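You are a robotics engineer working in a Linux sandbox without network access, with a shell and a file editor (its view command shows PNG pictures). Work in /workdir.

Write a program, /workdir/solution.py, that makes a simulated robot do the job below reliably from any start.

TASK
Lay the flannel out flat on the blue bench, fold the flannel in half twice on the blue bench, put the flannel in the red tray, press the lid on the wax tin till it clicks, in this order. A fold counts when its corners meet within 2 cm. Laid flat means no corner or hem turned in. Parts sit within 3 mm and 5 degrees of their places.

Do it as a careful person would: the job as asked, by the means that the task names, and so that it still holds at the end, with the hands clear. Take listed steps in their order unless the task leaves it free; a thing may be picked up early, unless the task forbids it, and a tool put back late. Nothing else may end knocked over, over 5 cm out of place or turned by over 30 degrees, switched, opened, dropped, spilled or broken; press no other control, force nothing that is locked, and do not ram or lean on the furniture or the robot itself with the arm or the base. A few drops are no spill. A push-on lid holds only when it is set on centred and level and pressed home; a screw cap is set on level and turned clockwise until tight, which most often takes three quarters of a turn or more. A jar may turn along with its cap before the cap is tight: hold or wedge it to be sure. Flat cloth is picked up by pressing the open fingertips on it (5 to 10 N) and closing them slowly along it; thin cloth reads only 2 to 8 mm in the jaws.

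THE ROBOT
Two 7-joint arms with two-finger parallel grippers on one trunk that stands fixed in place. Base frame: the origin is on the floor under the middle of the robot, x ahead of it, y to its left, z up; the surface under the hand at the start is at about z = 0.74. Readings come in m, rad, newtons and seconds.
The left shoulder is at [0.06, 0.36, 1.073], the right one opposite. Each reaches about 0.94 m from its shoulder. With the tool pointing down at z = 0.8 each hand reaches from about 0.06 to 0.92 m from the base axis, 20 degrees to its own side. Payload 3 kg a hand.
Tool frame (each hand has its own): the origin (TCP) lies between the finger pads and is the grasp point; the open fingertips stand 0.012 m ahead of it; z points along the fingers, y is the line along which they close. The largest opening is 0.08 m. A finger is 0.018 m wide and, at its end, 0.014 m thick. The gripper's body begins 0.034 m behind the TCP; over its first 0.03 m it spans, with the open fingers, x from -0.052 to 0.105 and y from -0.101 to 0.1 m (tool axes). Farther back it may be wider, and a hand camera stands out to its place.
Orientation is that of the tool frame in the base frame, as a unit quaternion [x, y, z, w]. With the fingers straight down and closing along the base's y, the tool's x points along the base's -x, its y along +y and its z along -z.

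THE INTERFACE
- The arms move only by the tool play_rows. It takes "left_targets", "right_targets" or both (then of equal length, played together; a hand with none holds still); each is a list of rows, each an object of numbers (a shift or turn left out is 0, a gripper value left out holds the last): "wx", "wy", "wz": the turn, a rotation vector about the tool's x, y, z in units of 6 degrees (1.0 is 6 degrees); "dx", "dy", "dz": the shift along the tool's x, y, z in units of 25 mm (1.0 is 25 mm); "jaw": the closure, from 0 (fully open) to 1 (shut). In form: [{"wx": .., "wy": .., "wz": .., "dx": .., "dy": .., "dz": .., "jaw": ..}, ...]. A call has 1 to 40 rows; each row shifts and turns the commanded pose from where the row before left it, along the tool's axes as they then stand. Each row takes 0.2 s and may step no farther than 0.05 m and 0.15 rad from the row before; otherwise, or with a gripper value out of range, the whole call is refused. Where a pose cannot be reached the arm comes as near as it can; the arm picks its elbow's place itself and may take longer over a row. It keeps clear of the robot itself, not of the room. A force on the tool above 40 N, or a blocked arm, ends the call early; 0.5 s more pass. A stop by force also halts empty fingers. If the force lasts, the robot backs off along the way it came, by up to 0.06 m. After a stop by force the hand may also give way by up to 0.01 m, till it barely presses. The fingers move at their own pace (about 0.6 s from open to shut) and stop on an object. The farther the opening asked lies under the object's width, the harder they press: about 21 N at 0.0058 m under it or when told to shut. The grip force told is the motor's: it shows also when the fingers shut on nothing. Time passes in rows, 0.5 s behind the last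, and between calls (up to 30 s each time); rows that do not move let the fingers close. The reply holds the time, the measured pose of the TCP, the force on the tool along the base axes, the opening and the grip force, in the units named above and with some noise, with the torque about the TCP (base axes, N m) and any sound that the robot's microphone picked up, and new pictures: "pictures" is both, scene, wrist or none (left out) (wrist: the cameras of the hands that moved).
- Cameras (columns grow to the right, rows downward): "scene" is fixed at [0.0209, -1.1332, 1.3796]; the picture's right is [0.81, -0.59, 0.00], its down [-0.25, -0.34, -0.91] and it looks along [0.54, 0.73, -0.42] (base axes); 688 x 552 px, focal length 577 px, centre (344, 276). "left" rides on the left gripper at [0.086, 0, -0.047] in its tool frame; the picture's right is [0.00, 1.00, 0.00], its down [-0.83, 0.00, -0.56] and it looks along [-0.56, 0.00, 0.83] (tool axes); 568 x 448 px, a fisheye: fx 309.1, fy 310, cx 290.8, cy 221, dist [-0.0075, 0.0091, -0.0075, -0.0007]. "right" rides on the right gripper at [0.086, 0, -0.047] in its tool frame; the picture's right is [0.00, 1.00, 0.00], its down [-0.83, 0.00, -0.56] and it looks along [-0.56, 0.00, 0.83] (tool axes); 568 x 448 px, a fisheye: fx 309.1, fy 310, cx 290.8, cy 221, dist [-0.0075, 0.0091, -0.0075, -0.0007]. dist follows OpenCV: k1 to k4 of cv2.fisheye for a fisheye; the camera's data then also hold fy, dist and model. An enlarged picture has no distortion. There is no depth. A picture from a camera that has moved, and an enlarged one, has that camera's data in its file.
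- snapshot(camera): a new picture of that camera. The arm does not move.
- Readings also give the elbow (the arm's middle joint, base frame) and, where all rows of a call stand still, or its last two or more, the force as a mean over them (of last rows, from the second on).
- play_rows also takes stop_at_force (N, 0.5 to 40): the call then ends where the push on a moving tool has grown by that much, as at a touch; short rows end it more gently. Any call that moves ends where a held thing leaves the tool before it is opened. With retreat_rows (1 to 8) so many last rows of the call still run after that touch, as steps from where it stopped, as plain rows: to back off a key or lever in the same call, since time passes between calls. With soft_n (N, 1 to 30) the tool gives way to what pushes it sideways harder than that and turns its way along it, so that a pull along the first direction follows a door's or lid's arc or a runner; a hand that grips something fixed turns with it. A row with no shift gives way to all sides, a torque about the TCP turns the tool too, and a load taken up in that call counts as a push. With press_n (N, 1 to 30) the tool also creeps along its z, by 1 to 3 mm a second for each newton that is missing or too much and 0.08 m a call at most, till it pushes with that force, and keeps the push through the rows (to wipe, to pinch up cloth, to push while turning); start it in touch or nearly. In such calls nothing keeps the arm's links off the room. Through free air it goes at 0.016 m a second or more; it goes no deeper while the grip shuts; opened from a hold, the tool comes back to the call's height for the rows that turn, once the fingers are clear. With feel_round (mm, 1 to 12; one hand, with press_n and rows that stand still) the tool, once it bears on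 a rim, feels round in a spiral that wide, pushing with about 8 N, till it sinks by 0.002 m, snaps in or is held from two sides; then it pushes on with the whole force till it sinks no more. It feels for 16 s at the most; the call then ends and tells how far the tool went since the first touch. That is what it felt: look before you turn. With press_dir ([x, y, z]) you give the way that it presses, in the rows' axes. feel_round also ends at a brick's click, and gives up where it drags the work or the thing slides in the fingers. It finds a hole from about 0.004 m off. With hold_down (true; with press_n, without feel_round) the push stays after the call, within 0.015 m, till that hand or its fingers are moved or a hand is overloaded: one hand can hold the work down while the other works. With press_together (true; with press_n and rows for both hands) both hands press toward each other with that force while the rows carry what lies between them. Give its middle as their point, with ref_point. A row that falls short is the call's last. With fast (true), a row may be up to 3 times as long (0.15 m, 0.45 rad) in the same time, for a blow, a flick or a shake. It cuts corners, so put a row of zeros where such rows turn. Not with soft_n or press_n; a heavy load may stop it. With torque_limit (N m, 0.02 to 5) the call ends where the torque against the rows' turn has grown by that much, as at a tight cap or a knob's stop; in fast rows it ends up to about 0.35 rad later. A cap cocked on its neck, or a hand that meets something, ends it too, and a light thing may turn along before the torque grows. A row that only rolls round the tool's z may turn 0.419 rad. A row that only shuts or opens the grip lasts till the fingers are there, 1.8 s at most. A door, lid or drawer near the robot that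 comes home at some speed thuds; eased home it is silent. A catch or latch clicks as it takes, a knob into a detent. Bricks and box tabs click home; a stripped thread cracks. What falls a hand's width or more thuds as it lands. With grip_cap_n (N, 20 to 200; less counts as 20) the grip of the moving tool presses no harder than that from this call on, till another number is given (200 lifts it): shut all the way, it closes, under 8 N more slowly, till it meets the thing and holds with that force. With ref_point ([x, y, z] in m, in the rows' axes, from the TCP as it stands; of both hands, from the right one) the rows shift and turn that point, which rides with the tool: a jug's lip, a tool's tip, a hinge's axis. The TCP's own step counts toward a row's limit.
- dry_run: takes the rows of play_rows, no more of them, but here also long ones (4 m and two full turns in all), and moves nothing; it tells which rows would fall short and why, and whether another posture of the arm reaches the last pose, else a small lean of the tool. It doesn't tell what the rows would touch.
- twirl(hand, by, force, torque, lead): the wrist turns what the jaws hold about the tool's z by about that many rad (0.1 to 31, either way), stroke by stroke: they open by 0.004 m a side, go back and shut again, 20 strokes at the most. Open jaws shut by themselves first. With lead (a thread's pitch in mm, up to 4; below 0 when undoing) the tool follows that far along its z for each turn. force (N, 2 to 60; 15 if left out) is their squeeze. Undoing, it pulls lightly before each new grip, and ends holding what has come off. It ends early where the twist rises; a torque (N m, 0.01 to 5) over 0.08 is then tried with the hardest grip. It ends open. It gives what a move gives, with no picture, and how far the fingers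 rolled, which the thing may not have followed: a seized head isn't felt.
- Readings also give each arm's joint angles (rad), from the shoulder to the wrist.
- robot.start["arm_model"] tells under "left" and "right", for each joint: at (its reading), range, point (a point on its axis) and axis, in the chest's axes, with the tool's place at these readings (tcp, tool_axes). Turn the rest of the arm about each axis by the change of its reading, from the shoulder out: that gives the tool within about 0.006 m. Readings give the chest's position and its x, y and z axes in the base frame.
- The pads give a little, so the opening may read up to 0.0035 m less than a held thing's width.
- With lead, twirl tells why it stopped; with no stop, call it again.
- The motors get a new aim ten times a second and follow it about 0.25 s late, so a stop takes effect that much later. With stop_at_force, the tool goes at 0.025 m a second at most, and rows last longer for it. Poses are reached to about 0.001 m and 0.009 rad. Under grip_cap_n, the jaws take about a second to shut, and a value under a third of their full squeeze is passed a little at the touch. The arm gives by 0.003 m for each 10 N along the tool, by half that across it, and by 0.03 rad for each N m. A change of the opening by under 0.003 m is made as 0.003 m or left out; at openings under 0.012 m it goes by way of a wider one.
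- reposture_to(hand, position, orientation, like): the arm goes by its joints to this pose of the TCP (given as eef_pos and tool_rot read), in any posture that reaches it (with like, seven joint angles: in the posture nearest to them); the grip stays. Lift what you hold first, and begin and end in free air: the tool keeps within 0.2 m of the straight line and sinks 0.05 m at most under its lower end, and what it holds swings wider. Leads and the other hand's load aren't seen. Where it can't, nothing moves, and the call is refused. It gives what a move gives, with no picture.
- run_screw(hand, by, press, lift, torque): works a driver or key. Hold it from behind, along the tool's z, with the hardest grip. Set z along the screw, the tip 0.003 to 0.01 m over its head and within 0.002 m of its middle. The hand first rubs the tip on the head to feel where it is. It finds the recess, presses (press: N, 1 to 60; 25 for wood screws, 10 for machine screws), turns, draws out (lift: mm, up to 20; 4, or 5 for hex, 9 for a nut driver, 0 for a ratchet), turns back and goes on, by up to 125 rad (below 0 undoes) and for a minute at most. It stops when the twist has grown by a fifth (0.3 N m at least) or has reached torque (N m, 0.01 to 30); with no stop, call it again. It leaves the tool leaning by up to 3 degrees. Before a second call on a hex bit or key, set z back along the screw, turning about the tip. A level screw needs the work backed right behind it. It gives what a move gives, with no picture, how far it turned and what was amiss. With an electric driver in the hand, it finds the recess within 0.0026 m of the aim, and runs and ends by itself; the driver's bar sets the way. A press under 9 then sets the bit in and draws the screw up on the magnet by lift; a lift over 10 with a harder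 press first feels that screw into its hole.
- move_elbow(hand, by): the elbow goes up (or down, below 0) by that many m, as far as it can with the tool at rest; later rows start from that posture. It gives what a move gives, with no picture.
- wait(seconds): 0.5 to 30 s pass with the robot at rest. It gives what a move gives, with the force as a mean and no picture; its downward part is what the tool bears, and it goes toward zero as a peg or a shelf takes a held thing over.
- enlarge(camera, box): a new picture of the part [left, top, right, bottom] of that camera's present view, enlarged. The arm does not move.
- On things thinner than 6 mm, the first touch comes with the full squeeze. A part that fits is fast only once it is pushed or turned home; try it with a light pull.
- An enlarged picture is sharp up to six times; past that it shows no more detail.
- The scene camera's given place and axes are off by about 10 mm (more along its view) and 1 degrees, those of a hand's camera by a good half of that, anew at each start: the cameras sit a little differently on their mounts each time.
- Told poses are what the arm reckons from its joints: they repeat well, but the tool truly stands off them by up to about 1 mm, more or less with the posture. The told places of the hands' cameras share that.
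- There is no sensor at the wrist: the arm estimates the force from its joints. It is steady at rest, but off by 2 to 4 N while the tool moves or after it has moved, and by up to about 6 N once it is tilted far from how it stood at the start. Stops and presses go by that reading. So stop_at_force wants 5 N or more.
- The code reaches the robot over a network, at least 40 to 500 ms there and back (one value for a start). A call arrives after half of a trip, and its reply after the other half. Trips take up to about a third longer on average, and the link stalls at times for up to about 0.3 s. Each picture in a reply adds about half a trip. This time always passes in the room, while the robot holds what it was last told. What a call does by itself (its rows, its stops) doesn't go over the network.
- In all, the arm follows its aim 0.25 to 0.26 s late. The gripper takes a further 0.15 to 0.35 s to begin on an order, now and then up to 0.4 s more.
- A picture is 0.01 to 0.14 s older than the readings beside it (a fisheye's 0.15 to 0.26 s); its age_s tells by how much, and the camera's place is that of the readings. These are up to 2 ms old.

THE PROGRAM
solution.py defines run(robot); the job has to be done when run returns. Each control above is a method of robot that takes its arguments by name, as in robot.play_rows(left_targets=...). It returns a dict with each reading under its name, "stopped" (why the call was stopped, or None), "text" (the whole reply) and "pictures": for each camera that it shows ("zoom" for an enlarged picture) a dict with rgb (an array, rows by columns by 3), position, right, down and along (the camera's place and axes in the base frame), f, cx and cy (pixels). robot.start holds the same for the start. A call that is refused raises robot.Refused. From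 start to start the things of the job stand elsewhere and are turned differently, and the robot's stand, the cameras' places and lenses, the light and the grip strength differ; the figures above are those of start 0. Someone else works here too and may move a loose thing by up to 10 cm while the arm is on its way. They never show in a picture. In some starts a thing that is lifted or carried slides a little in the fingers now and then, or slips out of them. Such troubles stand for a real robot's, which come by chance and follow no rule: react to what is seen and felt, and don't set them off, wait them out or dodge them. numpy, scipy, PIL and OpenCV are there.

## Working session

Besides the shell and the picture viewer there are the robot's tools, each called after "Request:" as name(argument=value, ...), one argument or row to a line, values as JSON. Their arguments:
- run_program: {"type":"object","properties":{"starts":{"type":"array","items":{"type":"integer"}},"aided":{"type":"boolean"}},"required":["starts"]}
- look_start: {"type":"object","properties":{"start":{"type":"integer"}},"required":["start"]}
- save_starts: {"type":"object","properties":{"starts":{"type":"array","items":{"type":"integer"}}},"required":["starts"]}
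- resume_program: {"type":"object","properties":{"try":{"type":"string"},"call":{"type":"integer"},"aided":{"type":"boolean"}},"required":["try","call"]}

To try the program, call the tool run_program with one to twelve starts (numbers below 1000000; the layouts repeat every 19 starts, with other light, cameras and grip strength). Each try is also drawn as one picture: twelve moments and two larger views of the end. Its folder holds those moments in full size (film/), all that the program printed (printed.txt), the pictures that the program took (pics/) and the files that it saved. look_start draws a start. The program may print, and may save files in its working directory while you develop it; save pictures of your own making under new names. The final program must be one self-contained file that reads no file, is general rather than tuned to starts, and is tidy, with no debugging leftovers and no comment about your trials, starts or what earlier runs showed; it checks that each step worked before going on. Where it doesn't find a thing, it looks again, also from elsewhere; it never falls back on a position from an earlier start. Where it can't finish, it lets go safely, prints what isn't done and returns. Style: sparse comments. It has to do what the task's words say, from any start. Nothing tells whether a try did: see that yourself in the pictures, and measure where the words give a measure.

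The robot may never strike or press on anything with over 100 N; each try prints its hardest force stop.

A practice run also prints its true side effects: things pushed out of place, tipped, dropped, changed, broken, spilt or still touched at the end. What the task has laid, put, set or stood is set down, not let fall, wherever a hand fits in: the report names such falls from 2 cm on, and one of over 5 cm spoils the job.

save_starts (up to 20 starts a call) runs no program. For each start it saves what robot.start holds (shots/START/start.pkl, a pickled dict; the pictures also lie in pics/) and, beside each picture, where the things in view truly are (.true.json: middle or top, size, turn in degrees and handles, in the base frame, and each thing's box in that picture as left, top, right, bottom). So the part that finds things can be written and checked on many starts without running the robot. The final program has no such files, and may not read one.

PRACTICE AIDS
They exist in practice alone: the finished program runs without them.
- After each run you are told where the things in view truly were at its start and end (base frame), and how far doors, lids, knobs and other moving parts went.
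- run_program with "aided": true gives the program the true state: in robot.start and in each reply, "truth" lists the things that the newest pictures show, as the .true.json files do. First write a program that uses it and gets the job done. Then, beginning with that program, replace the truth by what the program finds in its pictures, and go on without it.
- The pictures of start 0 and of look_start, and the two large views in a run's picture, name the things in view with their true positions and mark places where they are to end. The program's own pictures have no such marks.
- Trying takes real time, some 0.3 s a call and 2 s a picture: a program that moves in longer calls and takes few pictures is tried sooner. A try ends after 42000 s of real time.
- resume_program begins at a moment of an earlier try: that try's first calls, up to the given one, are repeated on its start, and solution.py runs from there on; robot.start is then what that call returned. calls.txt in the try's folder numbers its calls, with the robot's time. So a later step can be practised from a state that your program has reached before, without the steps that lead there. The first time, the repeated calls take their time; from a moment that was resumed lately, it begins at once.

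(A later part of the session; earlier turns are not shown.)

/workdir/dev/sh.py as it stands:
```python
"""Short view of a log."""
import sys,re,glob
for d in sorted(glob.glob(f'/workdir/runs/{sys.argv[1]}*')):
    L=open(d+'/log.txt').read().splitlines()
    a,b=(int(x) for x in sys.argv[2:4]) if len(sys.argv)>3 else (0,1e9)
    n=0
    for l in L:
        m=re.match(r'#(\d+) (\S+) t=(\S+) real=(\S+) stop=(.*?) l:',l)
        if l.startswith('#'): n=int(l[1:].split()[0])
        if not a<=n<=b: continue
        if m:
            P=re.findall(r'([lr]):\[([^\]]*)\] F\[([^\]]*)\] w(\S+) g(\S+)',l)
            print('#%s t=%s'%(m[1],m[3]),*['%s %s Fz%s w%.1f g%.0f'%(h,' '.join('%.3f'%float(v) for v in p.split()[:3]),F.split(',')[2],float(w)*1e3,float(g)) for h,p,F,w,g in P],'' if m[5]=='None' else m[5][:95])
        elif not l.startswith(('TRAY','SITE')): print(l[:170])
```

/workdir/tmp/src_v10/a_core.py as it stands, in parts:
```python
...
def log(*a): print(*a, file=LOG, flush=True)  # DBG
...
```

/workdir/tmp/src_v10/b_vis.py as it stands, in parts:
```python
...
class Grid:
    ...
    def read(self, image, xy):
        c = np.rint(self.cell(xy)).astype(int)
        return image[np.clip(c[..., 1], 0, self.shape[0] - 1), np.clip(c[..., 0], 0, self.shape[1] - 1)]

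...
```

View /workdir/tmp/m.png

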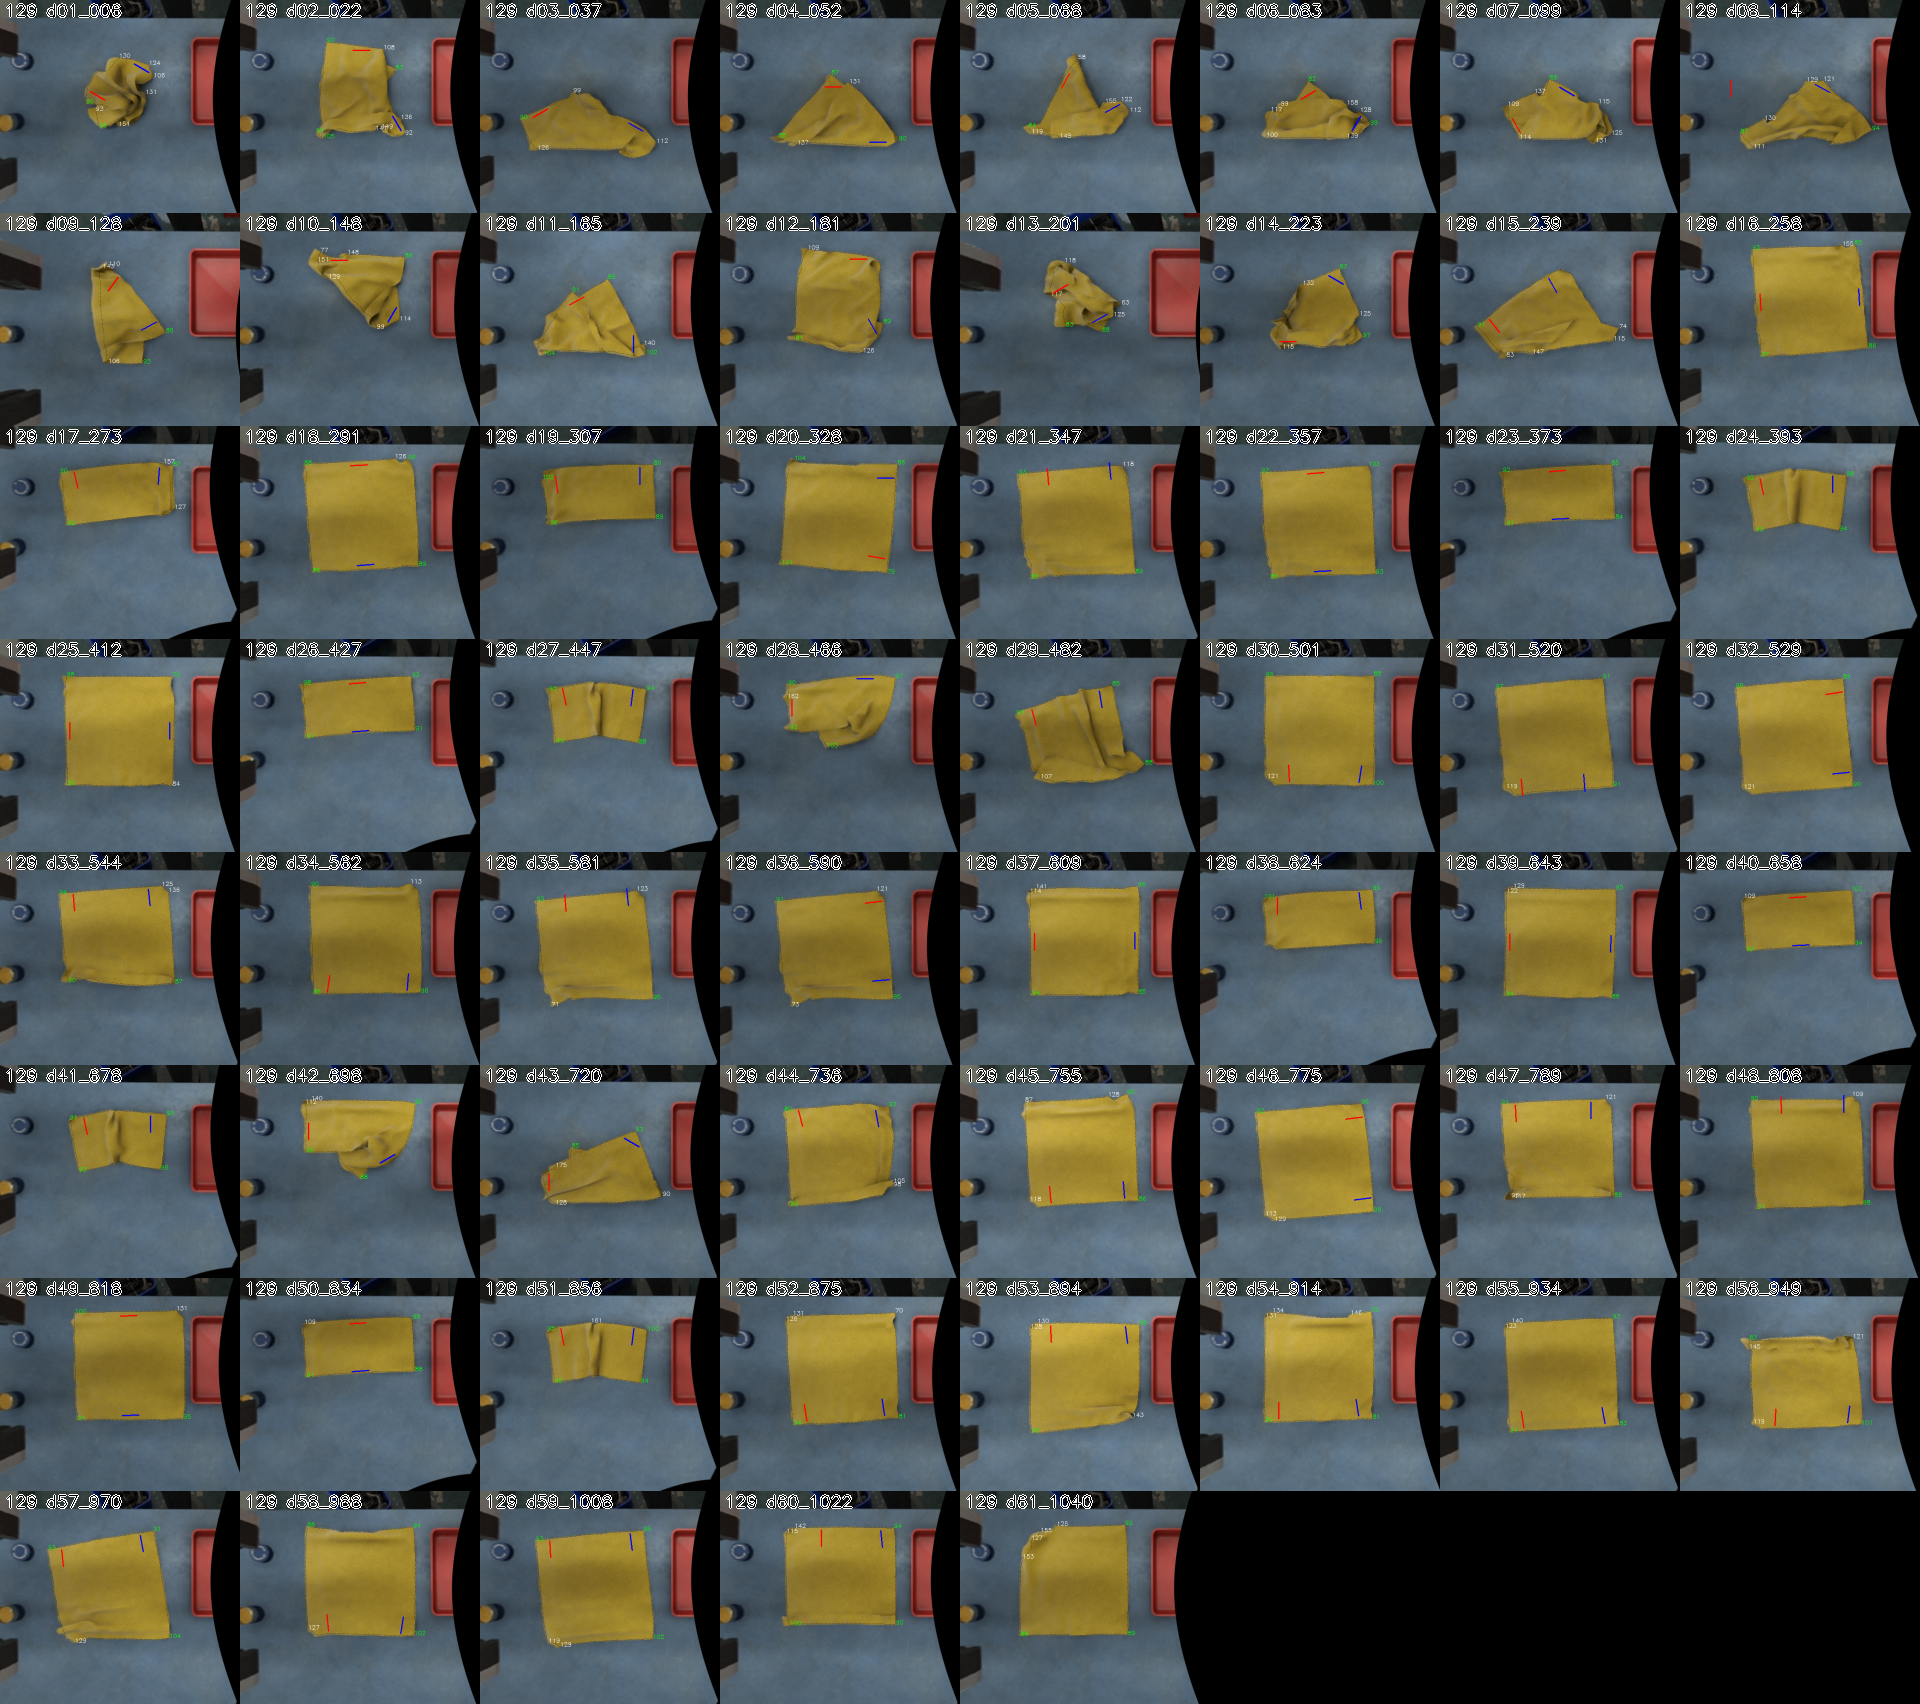

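```bash
cd /workdir; cat > dev/f1.py <<'E'
import sys,re,glob
for d in sorted(glob.glob(f'/workdir/runs/{sys.argv[1]}*')):
    L=open(d+'/log.txt').read().splitlines()
    for i,l in enumerate(L):
        if l.startswith('HOLD fold 1'):
            sh=[x for x in L[:i] if x.startswith('SHAPE 1')][-1]
            out=[];on=False
            for x in L[i+1:i+60]:
                if x.startswith('FIRST'): on=True
                if x.startswith(('LAYERS','MISHAP')): out.append(x[:40]);break
                P=re.findall(r'([lr]):\[([^\]]*)\] F\[([^\]]*)\] w(\S+) g(\S+)',x)
                if on and P:
                    h,p,F,w,g=P[1]; p=[float(v) for v in p.split()]
                    out.append('z%.0f F%.0f w%.1f g%.0f'%((p[2]-.754)*1e3,float(F.split(',')[2]),float(w)*1e3,float(g)))
                    last=p
            print(d[-3:],l[12:32],sh[8:45],' | '.join(out[1:]))
E
python3 dev/f1.py 060
```

```text
114 [ 0.4167 -0.0692] -8 off [0.0049 0.0006 0.0056 0.0008] str z16 F0 w44.5 g0 | z16 F1 w10.2 g1 | z10 F1 w10.2 g1 | z4 F1 w10.2 g0 | z2 F4 w10.2 g0 | z1 F7 w10.2 g0 | z1 F7 w6.2 g12 | z59 F1 w6.1 g12 | LAYERS left 0.0045 0.0061 0.0029
115 [ 0.4993 -0.1083] -9 off [ 0.0016 -0.0012  0.0092  0.001 ] z15 F-1 w45.0 g0 | z15 F-1 w10.0 g0 | z10 F1 w10.0 g0 | z3 F1 w10.0 g0 | z1 F6 w10.0 g0 | z1 F6 w10.0 g0 | z2 F6 w5.2 g17 | z58 F-1 w5.0 g18 | LAYERS left 0.0034 0.005 0.0024
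118 [ 0.3966 -0.0864] -8 off [ 0.0041 -0.0003  0.0031  0.002 ] z15 F1 w45.4 g0 | z15 F1 w10.4 g0 | z10 F2 w10.4 g0 | z6 F0 w10.4 g0 | z2 F2 w10.4 g0 | z1 F6 w10.4 g0 | z1 F6 w10.4 g0 | z1 F4 w5.0 g21 | z59 F0 w5.0 g21 | LAYERS left 0.004 0.005 0.0025
118 [ 0.3935 -0.0815] -9 off [ 0.0029 -0.001   0.004   0.0017] z15 F2 w45.0 g0 | z15 F2 w10.1 g0 | z11 F2 w10.1 g0 | z6 F2 w10.1 g0 | z4 F2 w10.1 g0 | z2 F3 w10.1 g0 | z1 F4 w10.1 g0 | z1 F5 w10.1 g0 | z1 F6 w4.3 g22 | z59 F0 w4.3 g22 | LAYERS left 0.004 0.0043 0.0025
119 [ 0.4476 -0.11  ] -9 off [0.001  0.0009 0.0046 0.0007] str z16 F0 w45.1 g0 | z16 F-1 w10.0 g0 | z10 F-0 w10.0 g0 | z5 F2 w10.3 g0 | z4 F3 w10.5 g1 | z3 F5 w10.8 g2 | z3 F7 w10.8 g2 | z2 F4 w4.3 g18 | z59 F0 w4.3 g18 | LAYERS left 0.0035 0.0043 0.0024
121 [ 0.4535 -0.1167] -8 off [ 0.0031  0.0006 -0.0005 -0.0014] z16 F1 w45.0 g0 | z16 F1 w10.0 g0 | z10 F1 w10.0 g0 | z8 F1 w10.0 g0 | z4 F1 w10.0 g0 | z2 F2 w10.0 g0 | z1 F6 w10.0 g1 | z1 F6 w10.0 g0 | z1 F7 w5.6 g22 | z58 F-1 w5.6 g22 | LAYERS left 0.0037 0.0056 0.0025
124 [ 0.4928 -0.1118] -9 off [ 0.0008  0.0011  0.0026 -0.0004] z15 F0 w45.1 g0 | z15 F1 w9.9 g0 | z10 F2 w9.9 g1 | z7 F2 w9.9 g1 | z5 F2 w9.9 g0 | z3 F1 w9.9 g0 | z1 F2 w9.9 g0 | z1 F6 w9.9 g0 | z1 F7 w4.7 g22 | z59 F-1 w4.7 g22 | LAYERS left 0.0036 0.0047 0.0026
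125 [ 0.494  -0.1105] -9 off [-0.003  -0.0023  0.0062 -0.0009] z16 F-2 w45.0 g0 | z16 F-2 w11.0 g0 | z10 F-2 w11.0 g0 | z3 F-0 w11.0 g0 | z1 F6 w10.9 g0 | z1 F4 w11.0 g0 | z1 F4 w0.0 g25 | z57 F-2 w0.0 g25 | MISHAP a hand has lost the flannel
125 [ 0.4931 -0.114 ] -9 off [-0.004   0.0012  0.0068 -0.0026] 
125 [ 0.4939 -0.1059] -9 off [0.0059 0.0022 0.0059 0.0009] str z15 F-3 w45.2 g0 | z16 F-2 w10.4 g0 | z10 F-0 w10.4 g0 | z3 F-1 w10.4 g0 | z0 F6 w10.4 g0 | z0 F6 w10.4 g0 | z0 F6 w5.0 g19 | z58 F-2 w5.0 g20 | LAYERS left 0.0034 0.005 0.0026
127 [ 0.535  -0.1924] 89 off [0.0043 0.0004 0.0068 0.0009] str 
128 [ 0.5198 -0.1319] -8 off [0.0058 0.001  0.0051 0.0009] str 
128 [ 0.5213 -0.1326] -9 off [ 0.0048 -0.0011  0.0034 -0.0016] z16 F-0 w45.2 g0 | z16 F-0 w9.2 g0 | z10 F0 w9.2 g0 | z5 F-0 w9.2 g0 | z2 F2 w9.2 g0 | z1 F5 w9.2 g0 | z1 F4 w4.8 g22 | z59 F-2 w4.8 g22 | LAYERS left 0.0034 0.0048 0.0026
129 [ 0.4603 -0.1188] -8 off [ 0.0019 -0.0026 -0.0024  0.0004] z16 F1 w45.0 g0 | z16 F1 w10.1 g0 | z10 F3 w10.1 g0 | z3 F3 w10.1 g0 | z1 F4 w10.1 g0 | z1 F6 w10.1 g0 | z1 F6 w0.0 g18 | z59 F0 w0.0 g18 | MISHAP a hand has lost the flannel
129 [ 0.4581 -0.1181] -8 off [ 0.0014 -0.0018  0.0026  0.0008] z15 F-0 w45.0 g0 | z15 F0 w10.1 g0 | z10 F0 w10.1 g0 | z3 F0 w10.1 g0 | z1 F6 w10.1 g0 | z1 F6 w10.1 g0 | z1 F7 w0.0 g2 | z58 F0 w0.0 g2 | MISHAP a hand has lost the flannel
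129 [ 0.4611 -0.1177] -8 off [ 0.0025 -0.0017  0.0041  0.0011] z15 F1 w45.1 g0 | z15 F1 w10.2 g0 | z11 F2 w10.2 g0 | z3 F3 w10.1 g0 | z2 F4 w10.1 g0 | z2 F6 w10.1 g0 | z1 F5 w0.0 g15 | z58 F1 w0.0 g16 | MISHAP a hand has lost the flannel
129 [ 0.4607 -0.118 ] -8 off [ 0.0018 -0.0011  0.0008  0.0001] z15 F1 w45.1 g0 | z15 F2 w10.2 g0 | z10 F2 w10.2 g0 | z6 F3 w10.2 g0 | z5 F3 w10.2 g0 | z4 F4 w10.1 g0 | z3 F4 w10.1 g0 | z2 F5 w10.1 g0 | z2 F4 w0.0 g18 | z59 F2 w0.0 g18 | MISHAP a hand has lost the flannel
131 [ 0.4054 -0.0645] -8 off [ 0.0064 -0.0008  0.0039  0.0014] z15 F-1 w45.1 g0 | z15 F-1 w13.9 g0 | z9 F-1 w8.0 g0 | z4 F1 w10.2 g0 | z1 F4 w10.2 g0 | z1 F14 w10.2 g0 | z1 F4 w5.1 g18 | z58 F-2 w5.1 g18 | LAYERS left 0.0035 0.0051 0.0026
132 [ 0.4136 -0.0726] -8 off [ 0.0047 -0.0021 -0.0024  0.0009] z15 F-1 w44.6 g0 | z15 F-1 w10.4 g0 | z10 F1 w10.4 g1 | z3 F0 w10.4 g0 | z1 F5 w10.4 g0 | z1 F6 w10.4 g0 | z1 F6 w5.5 g23 | z58 F-3 w5.5 g22 | LAYERS left 0.004 0.0055 0.0025
132 [ 0.4075 -0.0642] -8 off [ 0.0043 -0.0007  0.0016 -0.001 ] z16 F0 w45.0 g0 | z16 F1 w10.1 g0 | z9 F0 w10.1 g0 | z4 F0 w10.1 g0 | z1 F6 w10.1 g1 | z1 F4 w10.1 g0 | z1 F4 w4.6 g24 | z59 F-1 w4.6 g24 | LAYERS left 0.004 0.0046 0.0025
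```

```bash
cd /workdir; python3 dev/sh.py 060_start129 372 392 | cut -c1-150; cat dev/pv.py; ls runs/060_start129/pics | awk -F_ '{print $1}' | uniq | tr '\n' ' ' | cut -c1-500; ls runs/060_start129/film
```

```text
#372 t=867.6 l 0.440 0.031 1.081 Fz 3.0 w45.1 g0 r 0.440 -0.271 1.080 Fz 1.5 w45.0 g0 
SHAPE 1 off [ 0.0019 -0.0026 -0.0024  0.0004] stray 0.0041 blunt 0.0036 skew 0.0003 area 0.501 [[0.364, 0.042], [0.386, -0.29], [0.548, -0.278], [0.53
RIDGE 4.6 [0.0028 0.0036 0.0003 0.0021]
STAGE 1 call 372 area 0.50
#373 dry 31 every row is in reach
STATE 23 call 373 area 0.50 [(92, 1.5, 0.18, (332, 161)), (92, 1.2, 0.18, (162, 329)), (84, 1.8, 0.4, (330, 165)), (86, 0.8, 0.21, (164, 331))]
HOLD fold 1 [ 0.4603 -0.1188] -86.54975897789431 to [ 0.51 -0.03] 0
#374 t=871.0 l 0.532 -0.114 0.838 Fz 2.1 w45.1 g0 r 0.387 -0.123 0.839 Fz 1.4 w45.0 g0 
#375 t=872.2 l 0.534 -0.114 0.767 Fz 1.3 w45.1 g0 r 0.387 -0.124 0.840 Fz 1.8 w45.0 g0 
#376 t=873.4 l 0.534 -0.114 0.755 Fz 4.3 w45.1 g0 r 0.387 -0.124 0.840 Fz 1.9 w45.0 g0 
    TORQUE [0.08, -0.17, -0.04] [-0.13, 0.07, -0.08]
#377 t=874.6 l 0.534 -0.115 0.755 Fz 7.5 w45.1 g0 r 0.387 -0.124 0.840 Fz 2.0 w45.0 g0 
    TORQUE [0.13, -0.17, -0.01] [-0.15, 0.07, -0.08]
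#378 t=883.6 l 0.534 -0.115 0.755 Fz 6.9 w3.4 g23 r 0.387 -0.124 0.840 Fz 2.0 w45.0 g0 
    TORQUE [-0.07, -0.11, -0.05] [-0.14, 0.09, -0.09]
#379 t=884.4 l 0.532 -0.113 0.775 Fz -0.3 w3.4 g23 r 0.387 -0.124 0.840 Fz 1.5 w45.0 g0 
FIRST 0.0034 0.0026
#380 t=885.3 l 0.533 -0.116 0.795 Fz 0.2 w3.4 g23 r 0.387 -0.123 0.768 Fz 2.1 w45.0 g0 
#381 t=886.1 l 0.533 -0.113 0.808 Fz 1.9 w3.4 g23 r 0.387 -0.123 0.770 Fz 1.2 w45.0 g0 
#382 t=888.9 l 0.533 -0.114 0.808 Fz 2.0 w3.4 g23 r 0.387 -0.123 0.770 Fz 1.2 w10.1 g0 
#383 t=890.1 l 0.533 -0.115 0.767 Fz 1.9 w3.4 g23 r 0.387 -0.124 0.764 Fz 3.1 w10.1 g0 
#384 t=891.1 l 0.533 -0.114 0.758 Fz 3.3 w3.4 g23 r 0.388 -0.123 0.757 Fz 2.7 w10.1 g0 
#385 t=892.2 l 0.533 -0.114 0.757 Fz 3.9 w3.4 g23 r 0.388 -0.123 0.755 Fz 4.3 w10.1 g0 
    TORQUE [-0.05, 0.01, 0.1] [-0.35, 0.13, -0.06]
#386 t=893.4 l 0.533 -0.114 0.757 Fz 3.9 w3.4 g23 r 0.388 -0.123 0.755 Fz 5.5 w10.1 g0 
    TORQUE [-0.06, 0.0, 0.11] [-0.37, 0.08, -0.04]
#387 t=894.6 l 0.533 -0.114 0.757 Fz 3.7 w3.4 g23 r 0.388 -0.123 0.755 Fz 6.5 w0.0 g18 
    TORQUE [-0.07, 0.01, 0.1] [-0.37, 0.1, -0.04]
#388 t=895.5 l 0.533 -0.114 0.813 Fz 1.7 w3.4 g23 r 0.388 -0.123 0.813 Fz 0.4 w0.0 g18 
MISHAP a hand has lost the flannel
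#389 t=898.2 l 0.533 -0.114 0.766 Fz 1.2 w3.4 g23 r 0.387 -0.123 0.813 Fz 1.0 w0.0 g19 
#390 t=899.5 l 0.533 -0.114 0.766 Fz 1.5 w44.6 g0 r 0.387 -0.123 0.813 Fz 0.6 w45.1 g0 
#391 t=904.0 l 0.457 0.032 1.080 Fz 2.2 w44.6 g0 r 0.458 -0.270 1.079 Fz 0.7 w45.1 g0 
#392 t=905.6 l 0.457 0.032 1.080 Fz 1.4 w44.6 g0 r 0.458 -0.269 1.079 Fz 1.1 w45.1 g0 
SHAPE 0 off [-0.0261 -0.1649 -0.0659 -0.1614] stray 0.0142 blunt 0.0167 skew 0.0015 area 0.434 [[0.388, 0.027], [0.395, -0.277], [0.558, -0.254], [0.5
STAGE -1 call 392 area 0.43
"""pv.py RUN first last [scale]: all hand pictures whose file numbers lie in a range."""
import sys,glob,os,cv2,numpy as np
d=glob.glob('/workdir/runs/'+sys.argv[1]+'*')[0]; a,b=int(sys.argv[2]),int(sys.argv[3])
ns=sorted({int(os.path.basename(f).split('_')[0]) for f in glob.glob(d+'/pics/*t.png')}); print([n for n in ns if a-30<=n<=b+30]); ns=[n for n in ns if a<=n<=b]
def rd(n,h):
    f=f'{d}/pics/{n:03d}_{h}.png'; im=cv2.imread(f) if os.path.exists(f) else np.zeros((448,568,3),np.uint8)
    im=im[:,60:508].copy(); cv2.putText(im,f'{n}{h[0]}',(4,24),0,.9,(255,255,255),2); return im
im=np.hstack([np.vstack([rd(n,h) for h in ('left','right')]) for n in ns]); f=min(1.2,1500/im.shape[1])
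cv2.imwrite('/workdir/tmp/m.png',cv2.resize(im,None,fx=f,fy=f,interpolation=cv2.INTER_AREA))
000 001 002 004 010 027 031 048 051 068 071 088 090 1000 1003 1015 1018 1036 1039 1056 1058 105 1075 1078 1090 1092 109 1110 123 127 143 145 158 162 181 184 198 203 217 220 240 242 263 266 280 283 301 303 316 319 336 338 351 355 374 377 395 397 406 408 420 425 442 445 462 465 478 481 499 502 518 522 535 538 555 558 575 578 585 587 600 603 619 621 639 641 648 650 668 670 682 685 703 705 718 720 738 741 758 761 781 784 797 800 816 820 837 840 852 854 872 874 882 884 896 900 920 923 939 942 959 962
00_0s.png
01_55s.png
02_133s.png
03_217s.png
04_334s.png
05_531s.png
06_819s.png
07_1015s.png
08_1250s.png
09_1545s.png
10_2005s.png
11_2394s.png
```

```bash
cd /workdir; ls runs/060_start129 | grep -v "^d[0-9]"; tail -4 runs/060_start129/log.txt | cut -c1-250; grep BENCH runs/060_start129/log.txt; cat runs/060_start129/printed.txt; ls shots | tr '\n' ' '; cat dev/w1.py; ls dev
```

```text
cal.pkl
calls.txt
film
film.png
log.txt
pics
printed.txt
solution.py
TRAYFIT 0.009
STATE 61 call 1040 area 0.96 [(126, 0.7, 0.28, False), (155, 0.0, 1.07, False), (128, 1.2, 0.21, False), (153, 0.0, 0.23, False), (88, 1.3, 0.22, (242, 326)), (90, 1.4, 0.21, (326, 335)), (93, 0.9, 0.26, (336, 212))]
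SHAPE 0 off [-0.0125  0.011   0.0101 -0.0315] stray 0.0184 blunt 0.0234 skew 0.0431 area 0.961 [[0.375, -0.271], [0.69, -0.309], [0.688, 0.032], [0.348, 0.026]]
#1041 play_rows t=2393.6 real=2.7 stop=None l:[  0.5457   0.0418   1.0797 -90.0003  -0.081 ] F[-0.9, -0.1, 2.6] w0.045 g0.0 r:[ 0.545  -0.2585  1.0799 90.      0.    ] F[1.5, 3.0, 1.3] w0.0446 g0.0
BENCH 0.312 (array([0.502, 0.228]), 0) [ 0.62  -0.432] [ 0.438 -0.406]
Stopped: the flannel would not come right. Not done: laying the flannel flat, the first fold, the second fold, putting it in the tray, pressing the lid on.
0 1 10 11 12 13 14 15 16 17 18 19 2 3 4 5 6 7 8 9 _step = Flannel.step
def _limited(self, cloth, corners):
    self.n = getattr(self, 'n', 0) + 1
    if self.n == 1: self.tucked = 1
    if self.n > 4 or self.stage == FLAT:
        self.draw(cloth)
        raise GiveUp('out of practice rounds')
    _step(self, cloth, corners)
Flannel.step = _limited
ag.py
ar.py
ar2.py
at.py
build.sh
cal.py
cal.sh
cc.py
cl.py
co.py
col.py
cor.py
cu.py
dm.py
ds.py
e1.py
e2.py
e3.py
e4.py
e5.py
ed.py
ex.py
f0.py
f1.py
f2.py
fa.py
fake.py
fakebot.py
fb.py
fk.sh
fk2.py
fl.py
fp.py
fs.py
hold.py
hq.py
hs.py
k1.py
k2.py
l1.py
lay.py
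ld.py
lg.sh
li.py
lib0.py
log.txt
lt.py
lv.py
m1.py
m2.py
me.py
mk.py
mk2.py
ms.py
p1.py
p2.py
pm.py
pp.py
pq.py
pv.py
q1.py
qa.py
qb.py
qr.py
qs.py
qv.py
r1.py
r2.py
r3.py
rm.py
rs.py
s1.py
sh.py
show.py
sp.py
st.py
st2.py
st3.py
states.pkl
t1.py
t2.py
t3.py
t4.py
t5.py
t6.py
t7.py
t8.py
t9.py
tl.py
tr.py
tv.py
u0.py
u1.py
ue.py
v1.py
v2.py
v3.py
vis.py
vw.py
w1.py
which.py
x1.py
x2.py
x3.py
x4.py
x5.py
x6.py
x7.py
xl.py
zc.py
```

```bash
cd /workdir; cat src/b_vis.py
```

```text
# ---------------------------------------------------------------- cameras

class View:
    """A hand camera's picture with its lens; mount corrects the told place (shift, turn) in the camera's axes."""

    def __init__(self, picture, hand, mount=None):
        self.rgb = np.ascontiguousarray(picture['rgb'])
        self.hand = hand
        self.k = np.array(picture['dist']) if picture.get('model') == 'fisheye' else None
        self.f = np.array([picture['f'], picture.get('fy', picture['f'])])
        self.c = np.array([picture['cx'], picture['cy']])
        self.above_fingers = self.c[1] + 0.29 * self.f[1]
        self.told_place = np.array(picture['position'], float)
        self.told_axes = Rotation.from_matrix(np.c_[picture['right'], picture['down'], picture['along']]).as_matrix()
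        self.correct(np.zeros(6) if mount is None else mount)

    def correct(self, mount):
        self.place = self.told_place + self.told_axes @ mount[:3]
        self.axes = self.told_axes @ Rotation.from_rotvec(mount[3:6]).as_matrix()

    def bend(self, t):
        t2 = t * t
        return t * (1 + t2 * (self.k[0] + t2 * (self.k[1] + t2 * (self.k[2] + t2 * self.k[3]))))

    def project(self, points):
        q = (np.asarray(points, float) - self.place) @ self.axes
        if self.k is None:
            scale = 1 / np.maximum(q[..., 2], 1e-6)
        else:
            r = np.hypot(q[..., 0], q[..., 1]) + 1e-12
            t = np.arctan2(r, q[..., 2])
            scale = np.where(t < 1.3, self.bend(t), 9.0) / r
        return q[..., :2] * scale[..., None] * self.f + self.c

    def rays(self, pixels):
        n = (np.asarray(pixels, float) - self.c) / self.f
        r = norm(n) + 1e-12
        t = np.arctan(r) if self.k is None else r.copy()
        for _ in range(0 if self.k is None else 4):
            t += r - self.bend(t)
        return np.concatenate([n * (np.sin(t) / r)[..., None], np.cos(t)[..., None]], -1) @ self.axes.T

    def sample(self, image, xy, z):
        uv = self.project(np.dstack([xy, np.full(xy.shape[:2], z)])).astype(np.float32)
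        return cv2.remap(image, uv[..., 0], uv[..., 1], cv2.INTER_LINEAR)

    def hit(self, pixels, z):
        d = self.rays(pixels)
        return self.place + d * ((z - self.place[2]) / np.minimum(d[..., 2], -1e-3))[..., None]


class Grid:
    """A level raster over the bench; rows run along x, columns along y."""

    def __init__(self, low, high, step):
        self.low, self.step = np.array(low, float), step
        self.shape = tuple(np.ceil((np.array(high) - self.low) / step).astype(int))
        self.xy = self.low + np.stack(np.mgrid[:self.shape[0], :self.shape[1]], -1) * step

    def at(self, cells):
        return self.low + np.asarray(cells, float)[..., ::-1] * self.step

    def cell(self, xy):
        return ((np.asarray(xy, float)[..., :2] - self.low) / self.step)[..., ::-1]

    def read(self, image, xy):
        c = np.rint(self.cell(xy)).astype(int)
        return image[np.clip(c[..., 1], 0, self.shape[0] - 1), np.clip(c[..., 0], 0, self.shape[1] - 1)]

    def warp(self, view, z, *images, lowest=None):
        """The images as seen from above on the level z, and where they cover the raster."""
        uv = view.project(np.dstack([self.xy, np.full(self.shape, z)])).astype(np.float32)
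        h, w = view.rgb.shape[:2]
        seen = (uv[..., 0] > 1) & (uv[..., 0] < w - 2) & (uv[..., 1] > 1) & (uv[..., 1] < (lowest or h - 2))
        return (*(cv2.remap(image, uv[..., 0], uv[..., 1], cv2.INTER_LINEAR) for image in images), seen)


def tones(view, sigma):
    """Yellowness and redness, both nearly independent of the brightness."""
    r, g, b = cv2.split(blur(view.rgb, sigma) + 6)
    return ((r + g) / 2 - b) / ((r + g) / 2 + b), (r - g) / (r + g)


def disc(radius):
    return cv2.getStructuringElement(cv2.MORPH_ELLIPSE, (2 * int(radius) + 1,) * 2)


def grow(mask, radius):
    return cv2.dilate(mask.astype(np.uint8), disc(radius)) > 0


def shrink(mask, radius):
    return cv2.erode(mask.astype(np.uint8), disc(radius)) > 0


def largest(mask):
    n, labels, stats, _ = cv2.connectedComponentsWithStats(mask.astype(np.uint8), connectivity=4)
    return labels == 1 + np.argmax(stats[1:, 4]) if n > 1 else np.zeros(mask.shape, bool)


def blur(image, sigma):
    return cv2.GaussianBlur(image.astype(np.float32), (0, 0), sigma)


def local_mean(image, mask, sigma):
    return blur(image * mask, sigma) / (blur(mask, sigma) + 1e-6)


def grain(view, grid, z):
    """The bench's fine mottling as seen from above, and where it is to be seen."""
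    yellow, red = tones(view, 1.5)
    blue = ((yellow < -0.045) & (red < 0.02) & (view.rgb.max(2) > 45)).astype(np.float32)
    light, blue, seen = grid.warp(view, z, np.log(view.rgb.astype(np.float32).sum(2) + 10), blue)
    ok = shrink((blue > 0.99) & seen, 4).astype(np.float32)
    return np.clip((local_mean(light, ok, 1.0) - local_mean(light, ok, 5)) * ok, -0.03, 0.03), ok


def match_grain(views, grid, z, reach):
    """Rows of (view, other view, likeness, pixel, other pixel) for patches of the bench that two views share."""
    maps = [grain(v, grid, z) for v in views]
    half, found = 20, []
    edge = half + reach
    cover = [cv2.blur(ok, (2 * half + 1,) * 2) for _, ok in maps]
    spots = [(i, j) for i in range(edge, grid.shape[0] - edge, 26) for j in range(edge, grid.shape[1] - edge, 26)]
    for a, b in ((a, b) for a in range(len(views)) for b in range(a)):
        for i, j in spots:
            if min(cover[a][i, j], cover[b][i, j]) < 0.85:
                continue
            score = cv2.matchTemplate(maps[b][0][i - edge:i + edge + 1, j - edge:j + edge + 1],
                                      maps[a][0][i - half:i + half + 1, j - half:j + half + 1], cv2.TM_CCOEFF_NORMED)
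            _, best, _, (u, v) = cv2.minMaxLoc(score)
            if best < 0.3 or not (0 < u < 2 * reach and 0 < v < 2 * reach):
                continue
            du, dv = ((p - m) / (2 * (2 * best - p - m) + 1e-9) for m, p in
                      ((score[v, u - 1], score[v, u + 1]), (score[v - 1, u], score[v + 1, u])))
            here, there = grid.at([[j, i], [j + u + du - reach, i + v + dv - reach]])
            found.append((a, b, best, *views[a].project([*here, z]), *views[b].project([*there, z])))
    return np.array(found).reshape(-1, 7)


def calibrate(views):
    """The mounts of both hand cameras, from how their views of the bench's grain fit together."""
    grid = Grid([0.2, -0.8], [1.05, 0.6], 0.002)
    spread = np.array(([0.005] * 3 + [0.01] * 3) * 2)
    x = np.zeros(12)

    def mount(x):
        mounts = dict(zip(HANDS, (x * spread).reshape(2, 6)))
        for v in views:
            v.correct(mounts[v.hand])
        return mounts

    def gaps(x):
        mount(x)
        out = np.zeros((len(pairs), 2))
        for n, v in enumerate(views):
            for side, sign in ((0, 1), (1, -1)):
                pick = pairs[:, side] == n
                out[pick] += sign * v.hit(pairs[pick, 3 + 2 * side:5 + 2 * side], BENCH)[:, :2]
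        return out * pairs[:, 2:3]

    for reach, scale in ((20, 0.003), (8, 0.001), (3, 0.0006)):
        mount(x)
        pairs = match_grain(views, grid, BENCH, reach)
        if len(pairs) < 30:
            break
        x = least_squares(lambda x: np.r_[gaps(x).ravel() / scale, 0.6 * x], x, loss='cauchy').x
    log('CAL', len(pairs), (norm(gaps(x)) < 0.001).sum(), repr(x * spread))  # DBG
    return mount(x)
```

```bash
cd /workdir; cat dev/f0.py; python3 dev/f0.py 060 | cut -c1-200
```

```text
import glob,re,sys
for d in sorted(x for p in sys.argv[1:] for x in glob.glob(f'/workdir/runs/{p}*')):
    L=open(d+'/log.txt').read().splitlines(); on=False
    for l in L:
        if l.startswith('HOLD fold 0'): on=True; hold=re.sub(r'\s+',' ',l[12:]); w=''; out=''
        if on and l.startswith('#') and ' t=' in l:
            ws=re.findall(r' w(\S+) g(\S+)',l)
            if ws and max(float(a) for a,_ in ws)<0.02: w='/'.join('%.0f'%(float(a)*1e4) for a,_ in ws)
        if on and l.startswith('MISHAP'): on=False
        if on and l.startswith('SHAPE 1'):
            off=[float(x)*1e3 for x in re.search(r'off \[(.*?)\]',l).group(1).split()]; out='off '+' '.join('%3.0f'%x for x in off)+' stray %4.1f blunt %4.1f'%tuple(float(x)*1e3 for x in re.search(r'stray (\S+) blunt (\S+)',l).groups())
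        if on and l.startswith('RIDGE'): out+=' '+l[:10]
        if on and l.startswith('STAGE'): on=False; print(d.split('start')[1],'@%4s'%l.split()[3],'%2s'%l.split()[1],w,out,'turn %.0f'%float(hold.split(']')[1].split()[0]))
114 @ 151  1 26/29 off   5   1   6   1 stray  2.6 blunt  3.6 RIDGE 4.6  turn 5
115 @  73  1 18/24 off   2  -1   9   1 stray  8.4 blunt 11.5 RIDGE 4.2  turn -2
118 @ 373 -1 22/25 off   5  -0   1  -2 stray  5.1 blunt  5.4 RIDGE 9.8  turn -4
118 @ 476  1 25/25 off   4  -0   3   2 stray  3.7 blunt  5.3 RIDGE 4.3  turn -0
118 @ 857  1 22/25 off   3  -1   4   2 stray  3.7 blunt  5.5 RIDGE 4.1  turn 1
119 @ 134  1 27/24 off   1   1   5   1 stray  5.7 blunt  7.9 RIDGE 4.1  turn -90
121 @ 207 -1 18/25 off  -0   0  -1  -0 stray  4.0 blunt  5.3 RIDGE 38.4 turn -84
121 @ 424  1 25/25 off   3   1  -0  -1 stray  4.2 blunt  6.0 RIDGE 4.8  turn -90
124 @  95  1 22/26 off   1   1   3  -0 stray  2.8 blunt  3.9 RIDGE 3.9  turn 1
125 @ 109  1 23/23 off  -3  -2   6  -1 stray  6.2 blunt  6.0 RIDGE 4.0  turn 0
125 @ 188  1 26/20 off  -4   1   7  -3 stray  4.1 blunt  5.8 RIDGE 3.8  turn -1
125 @ 270  1 26/26 off   6   2   6   1 stray  3.1 blunt  4.3 RIDGE 4.0  turn -0
127 @ 315 -1 22/29 off  12   4   5  -5 stray  7.6 blunt 10.1 RIDGE 18.0 turn 20
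127 @ 396  1 25/25 off   5   1  -1   2 stray  6.1 blunt  6.4 RIDGE 4.5  turn -1
127 @ 442 -1 25/18 off   9   3   6  -2 stray  9.1 blunt 12.7 RIDGE 14.2 turn 17
127 @ 580  1 25/29 off   4   0   7   1 stray  4.3 blunt  5.6 RIDGE 4.6  turn 19
127 @ 928  1 25/25 off  -0   2   5  -2 stray  5.0 blunt  4.9 RIDGE 4.4  turn 16
127 @ 982  1 25/25 off   0   3   9  -6 stray  5.1 blunt  5.5 RIDGE 4.5  turn 21
128 @ 216 -1 18/26 off  16  -2  -3  -1 stray  8.9 blunt 10.7 turn 93
128 @ 311  1 26/26 off   6   1   5   1 stray  3.6 blunt  5.3 RIDGE 4.5  turn 91
129 @ 272 -1 18/26 off   8   3  -2  -7 stray 13.0 blunt 14.5 turn 3
129 @ 306 -1 26/18 off   4   1  -2   1 stray 15.3 blunt 20.8 turn -86
129 @ 372  1 26/26 off   2  -3  -2   0 stray  4.1 blunt  3.6 RIDGE 4.6  turn -86
129 @ 426  1 26/26 off   1  -2   3   1 stray  3.6 blunt  5.2 RIDGE 4.3  turn 0
129 @ 623 -1 22/18 off   7  -4  -1   1 stray 10.5 blunt 13.7 turn 1
129 @ 657  1 26/26 off   2  -2   4   1 stray  4.2 blunt  6.3 RIDGE 4.8  turn -1
129 @ 833  1 26/26 off   2  -1   1   0 stray  5.0 blunt  7.1 RIDGE 4.8  turn -89
131 @ 103 -1 27/18 off   9  -7   1   2 stray  8.3 blunt 11.7 RIDGE 8.7  turn -1
131 @ 195  1 26/26 off   6  -1   4   1 stray  4.6 blunt  5.7 RIDGE 4.6  turn -90
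132 @  91 -1 25/25 off   3   0  -1  -3 stray 29.2 blunt  4.6 turn 9
132 @ 125 -1 25/17 off  11   4  -8  -2 stray 29.5 blunt 18.8 turn 18
132 @ 546  1 25/17 off   5  -2  -2   1 stray  4.4 blunt  5.3 RIDGE 5.7  turn 0
132 @ 770  1 27/25 off   4  -1   2  -1 stray  4.0 blunt  6.1 RIDGE 4.8  turn 88
```

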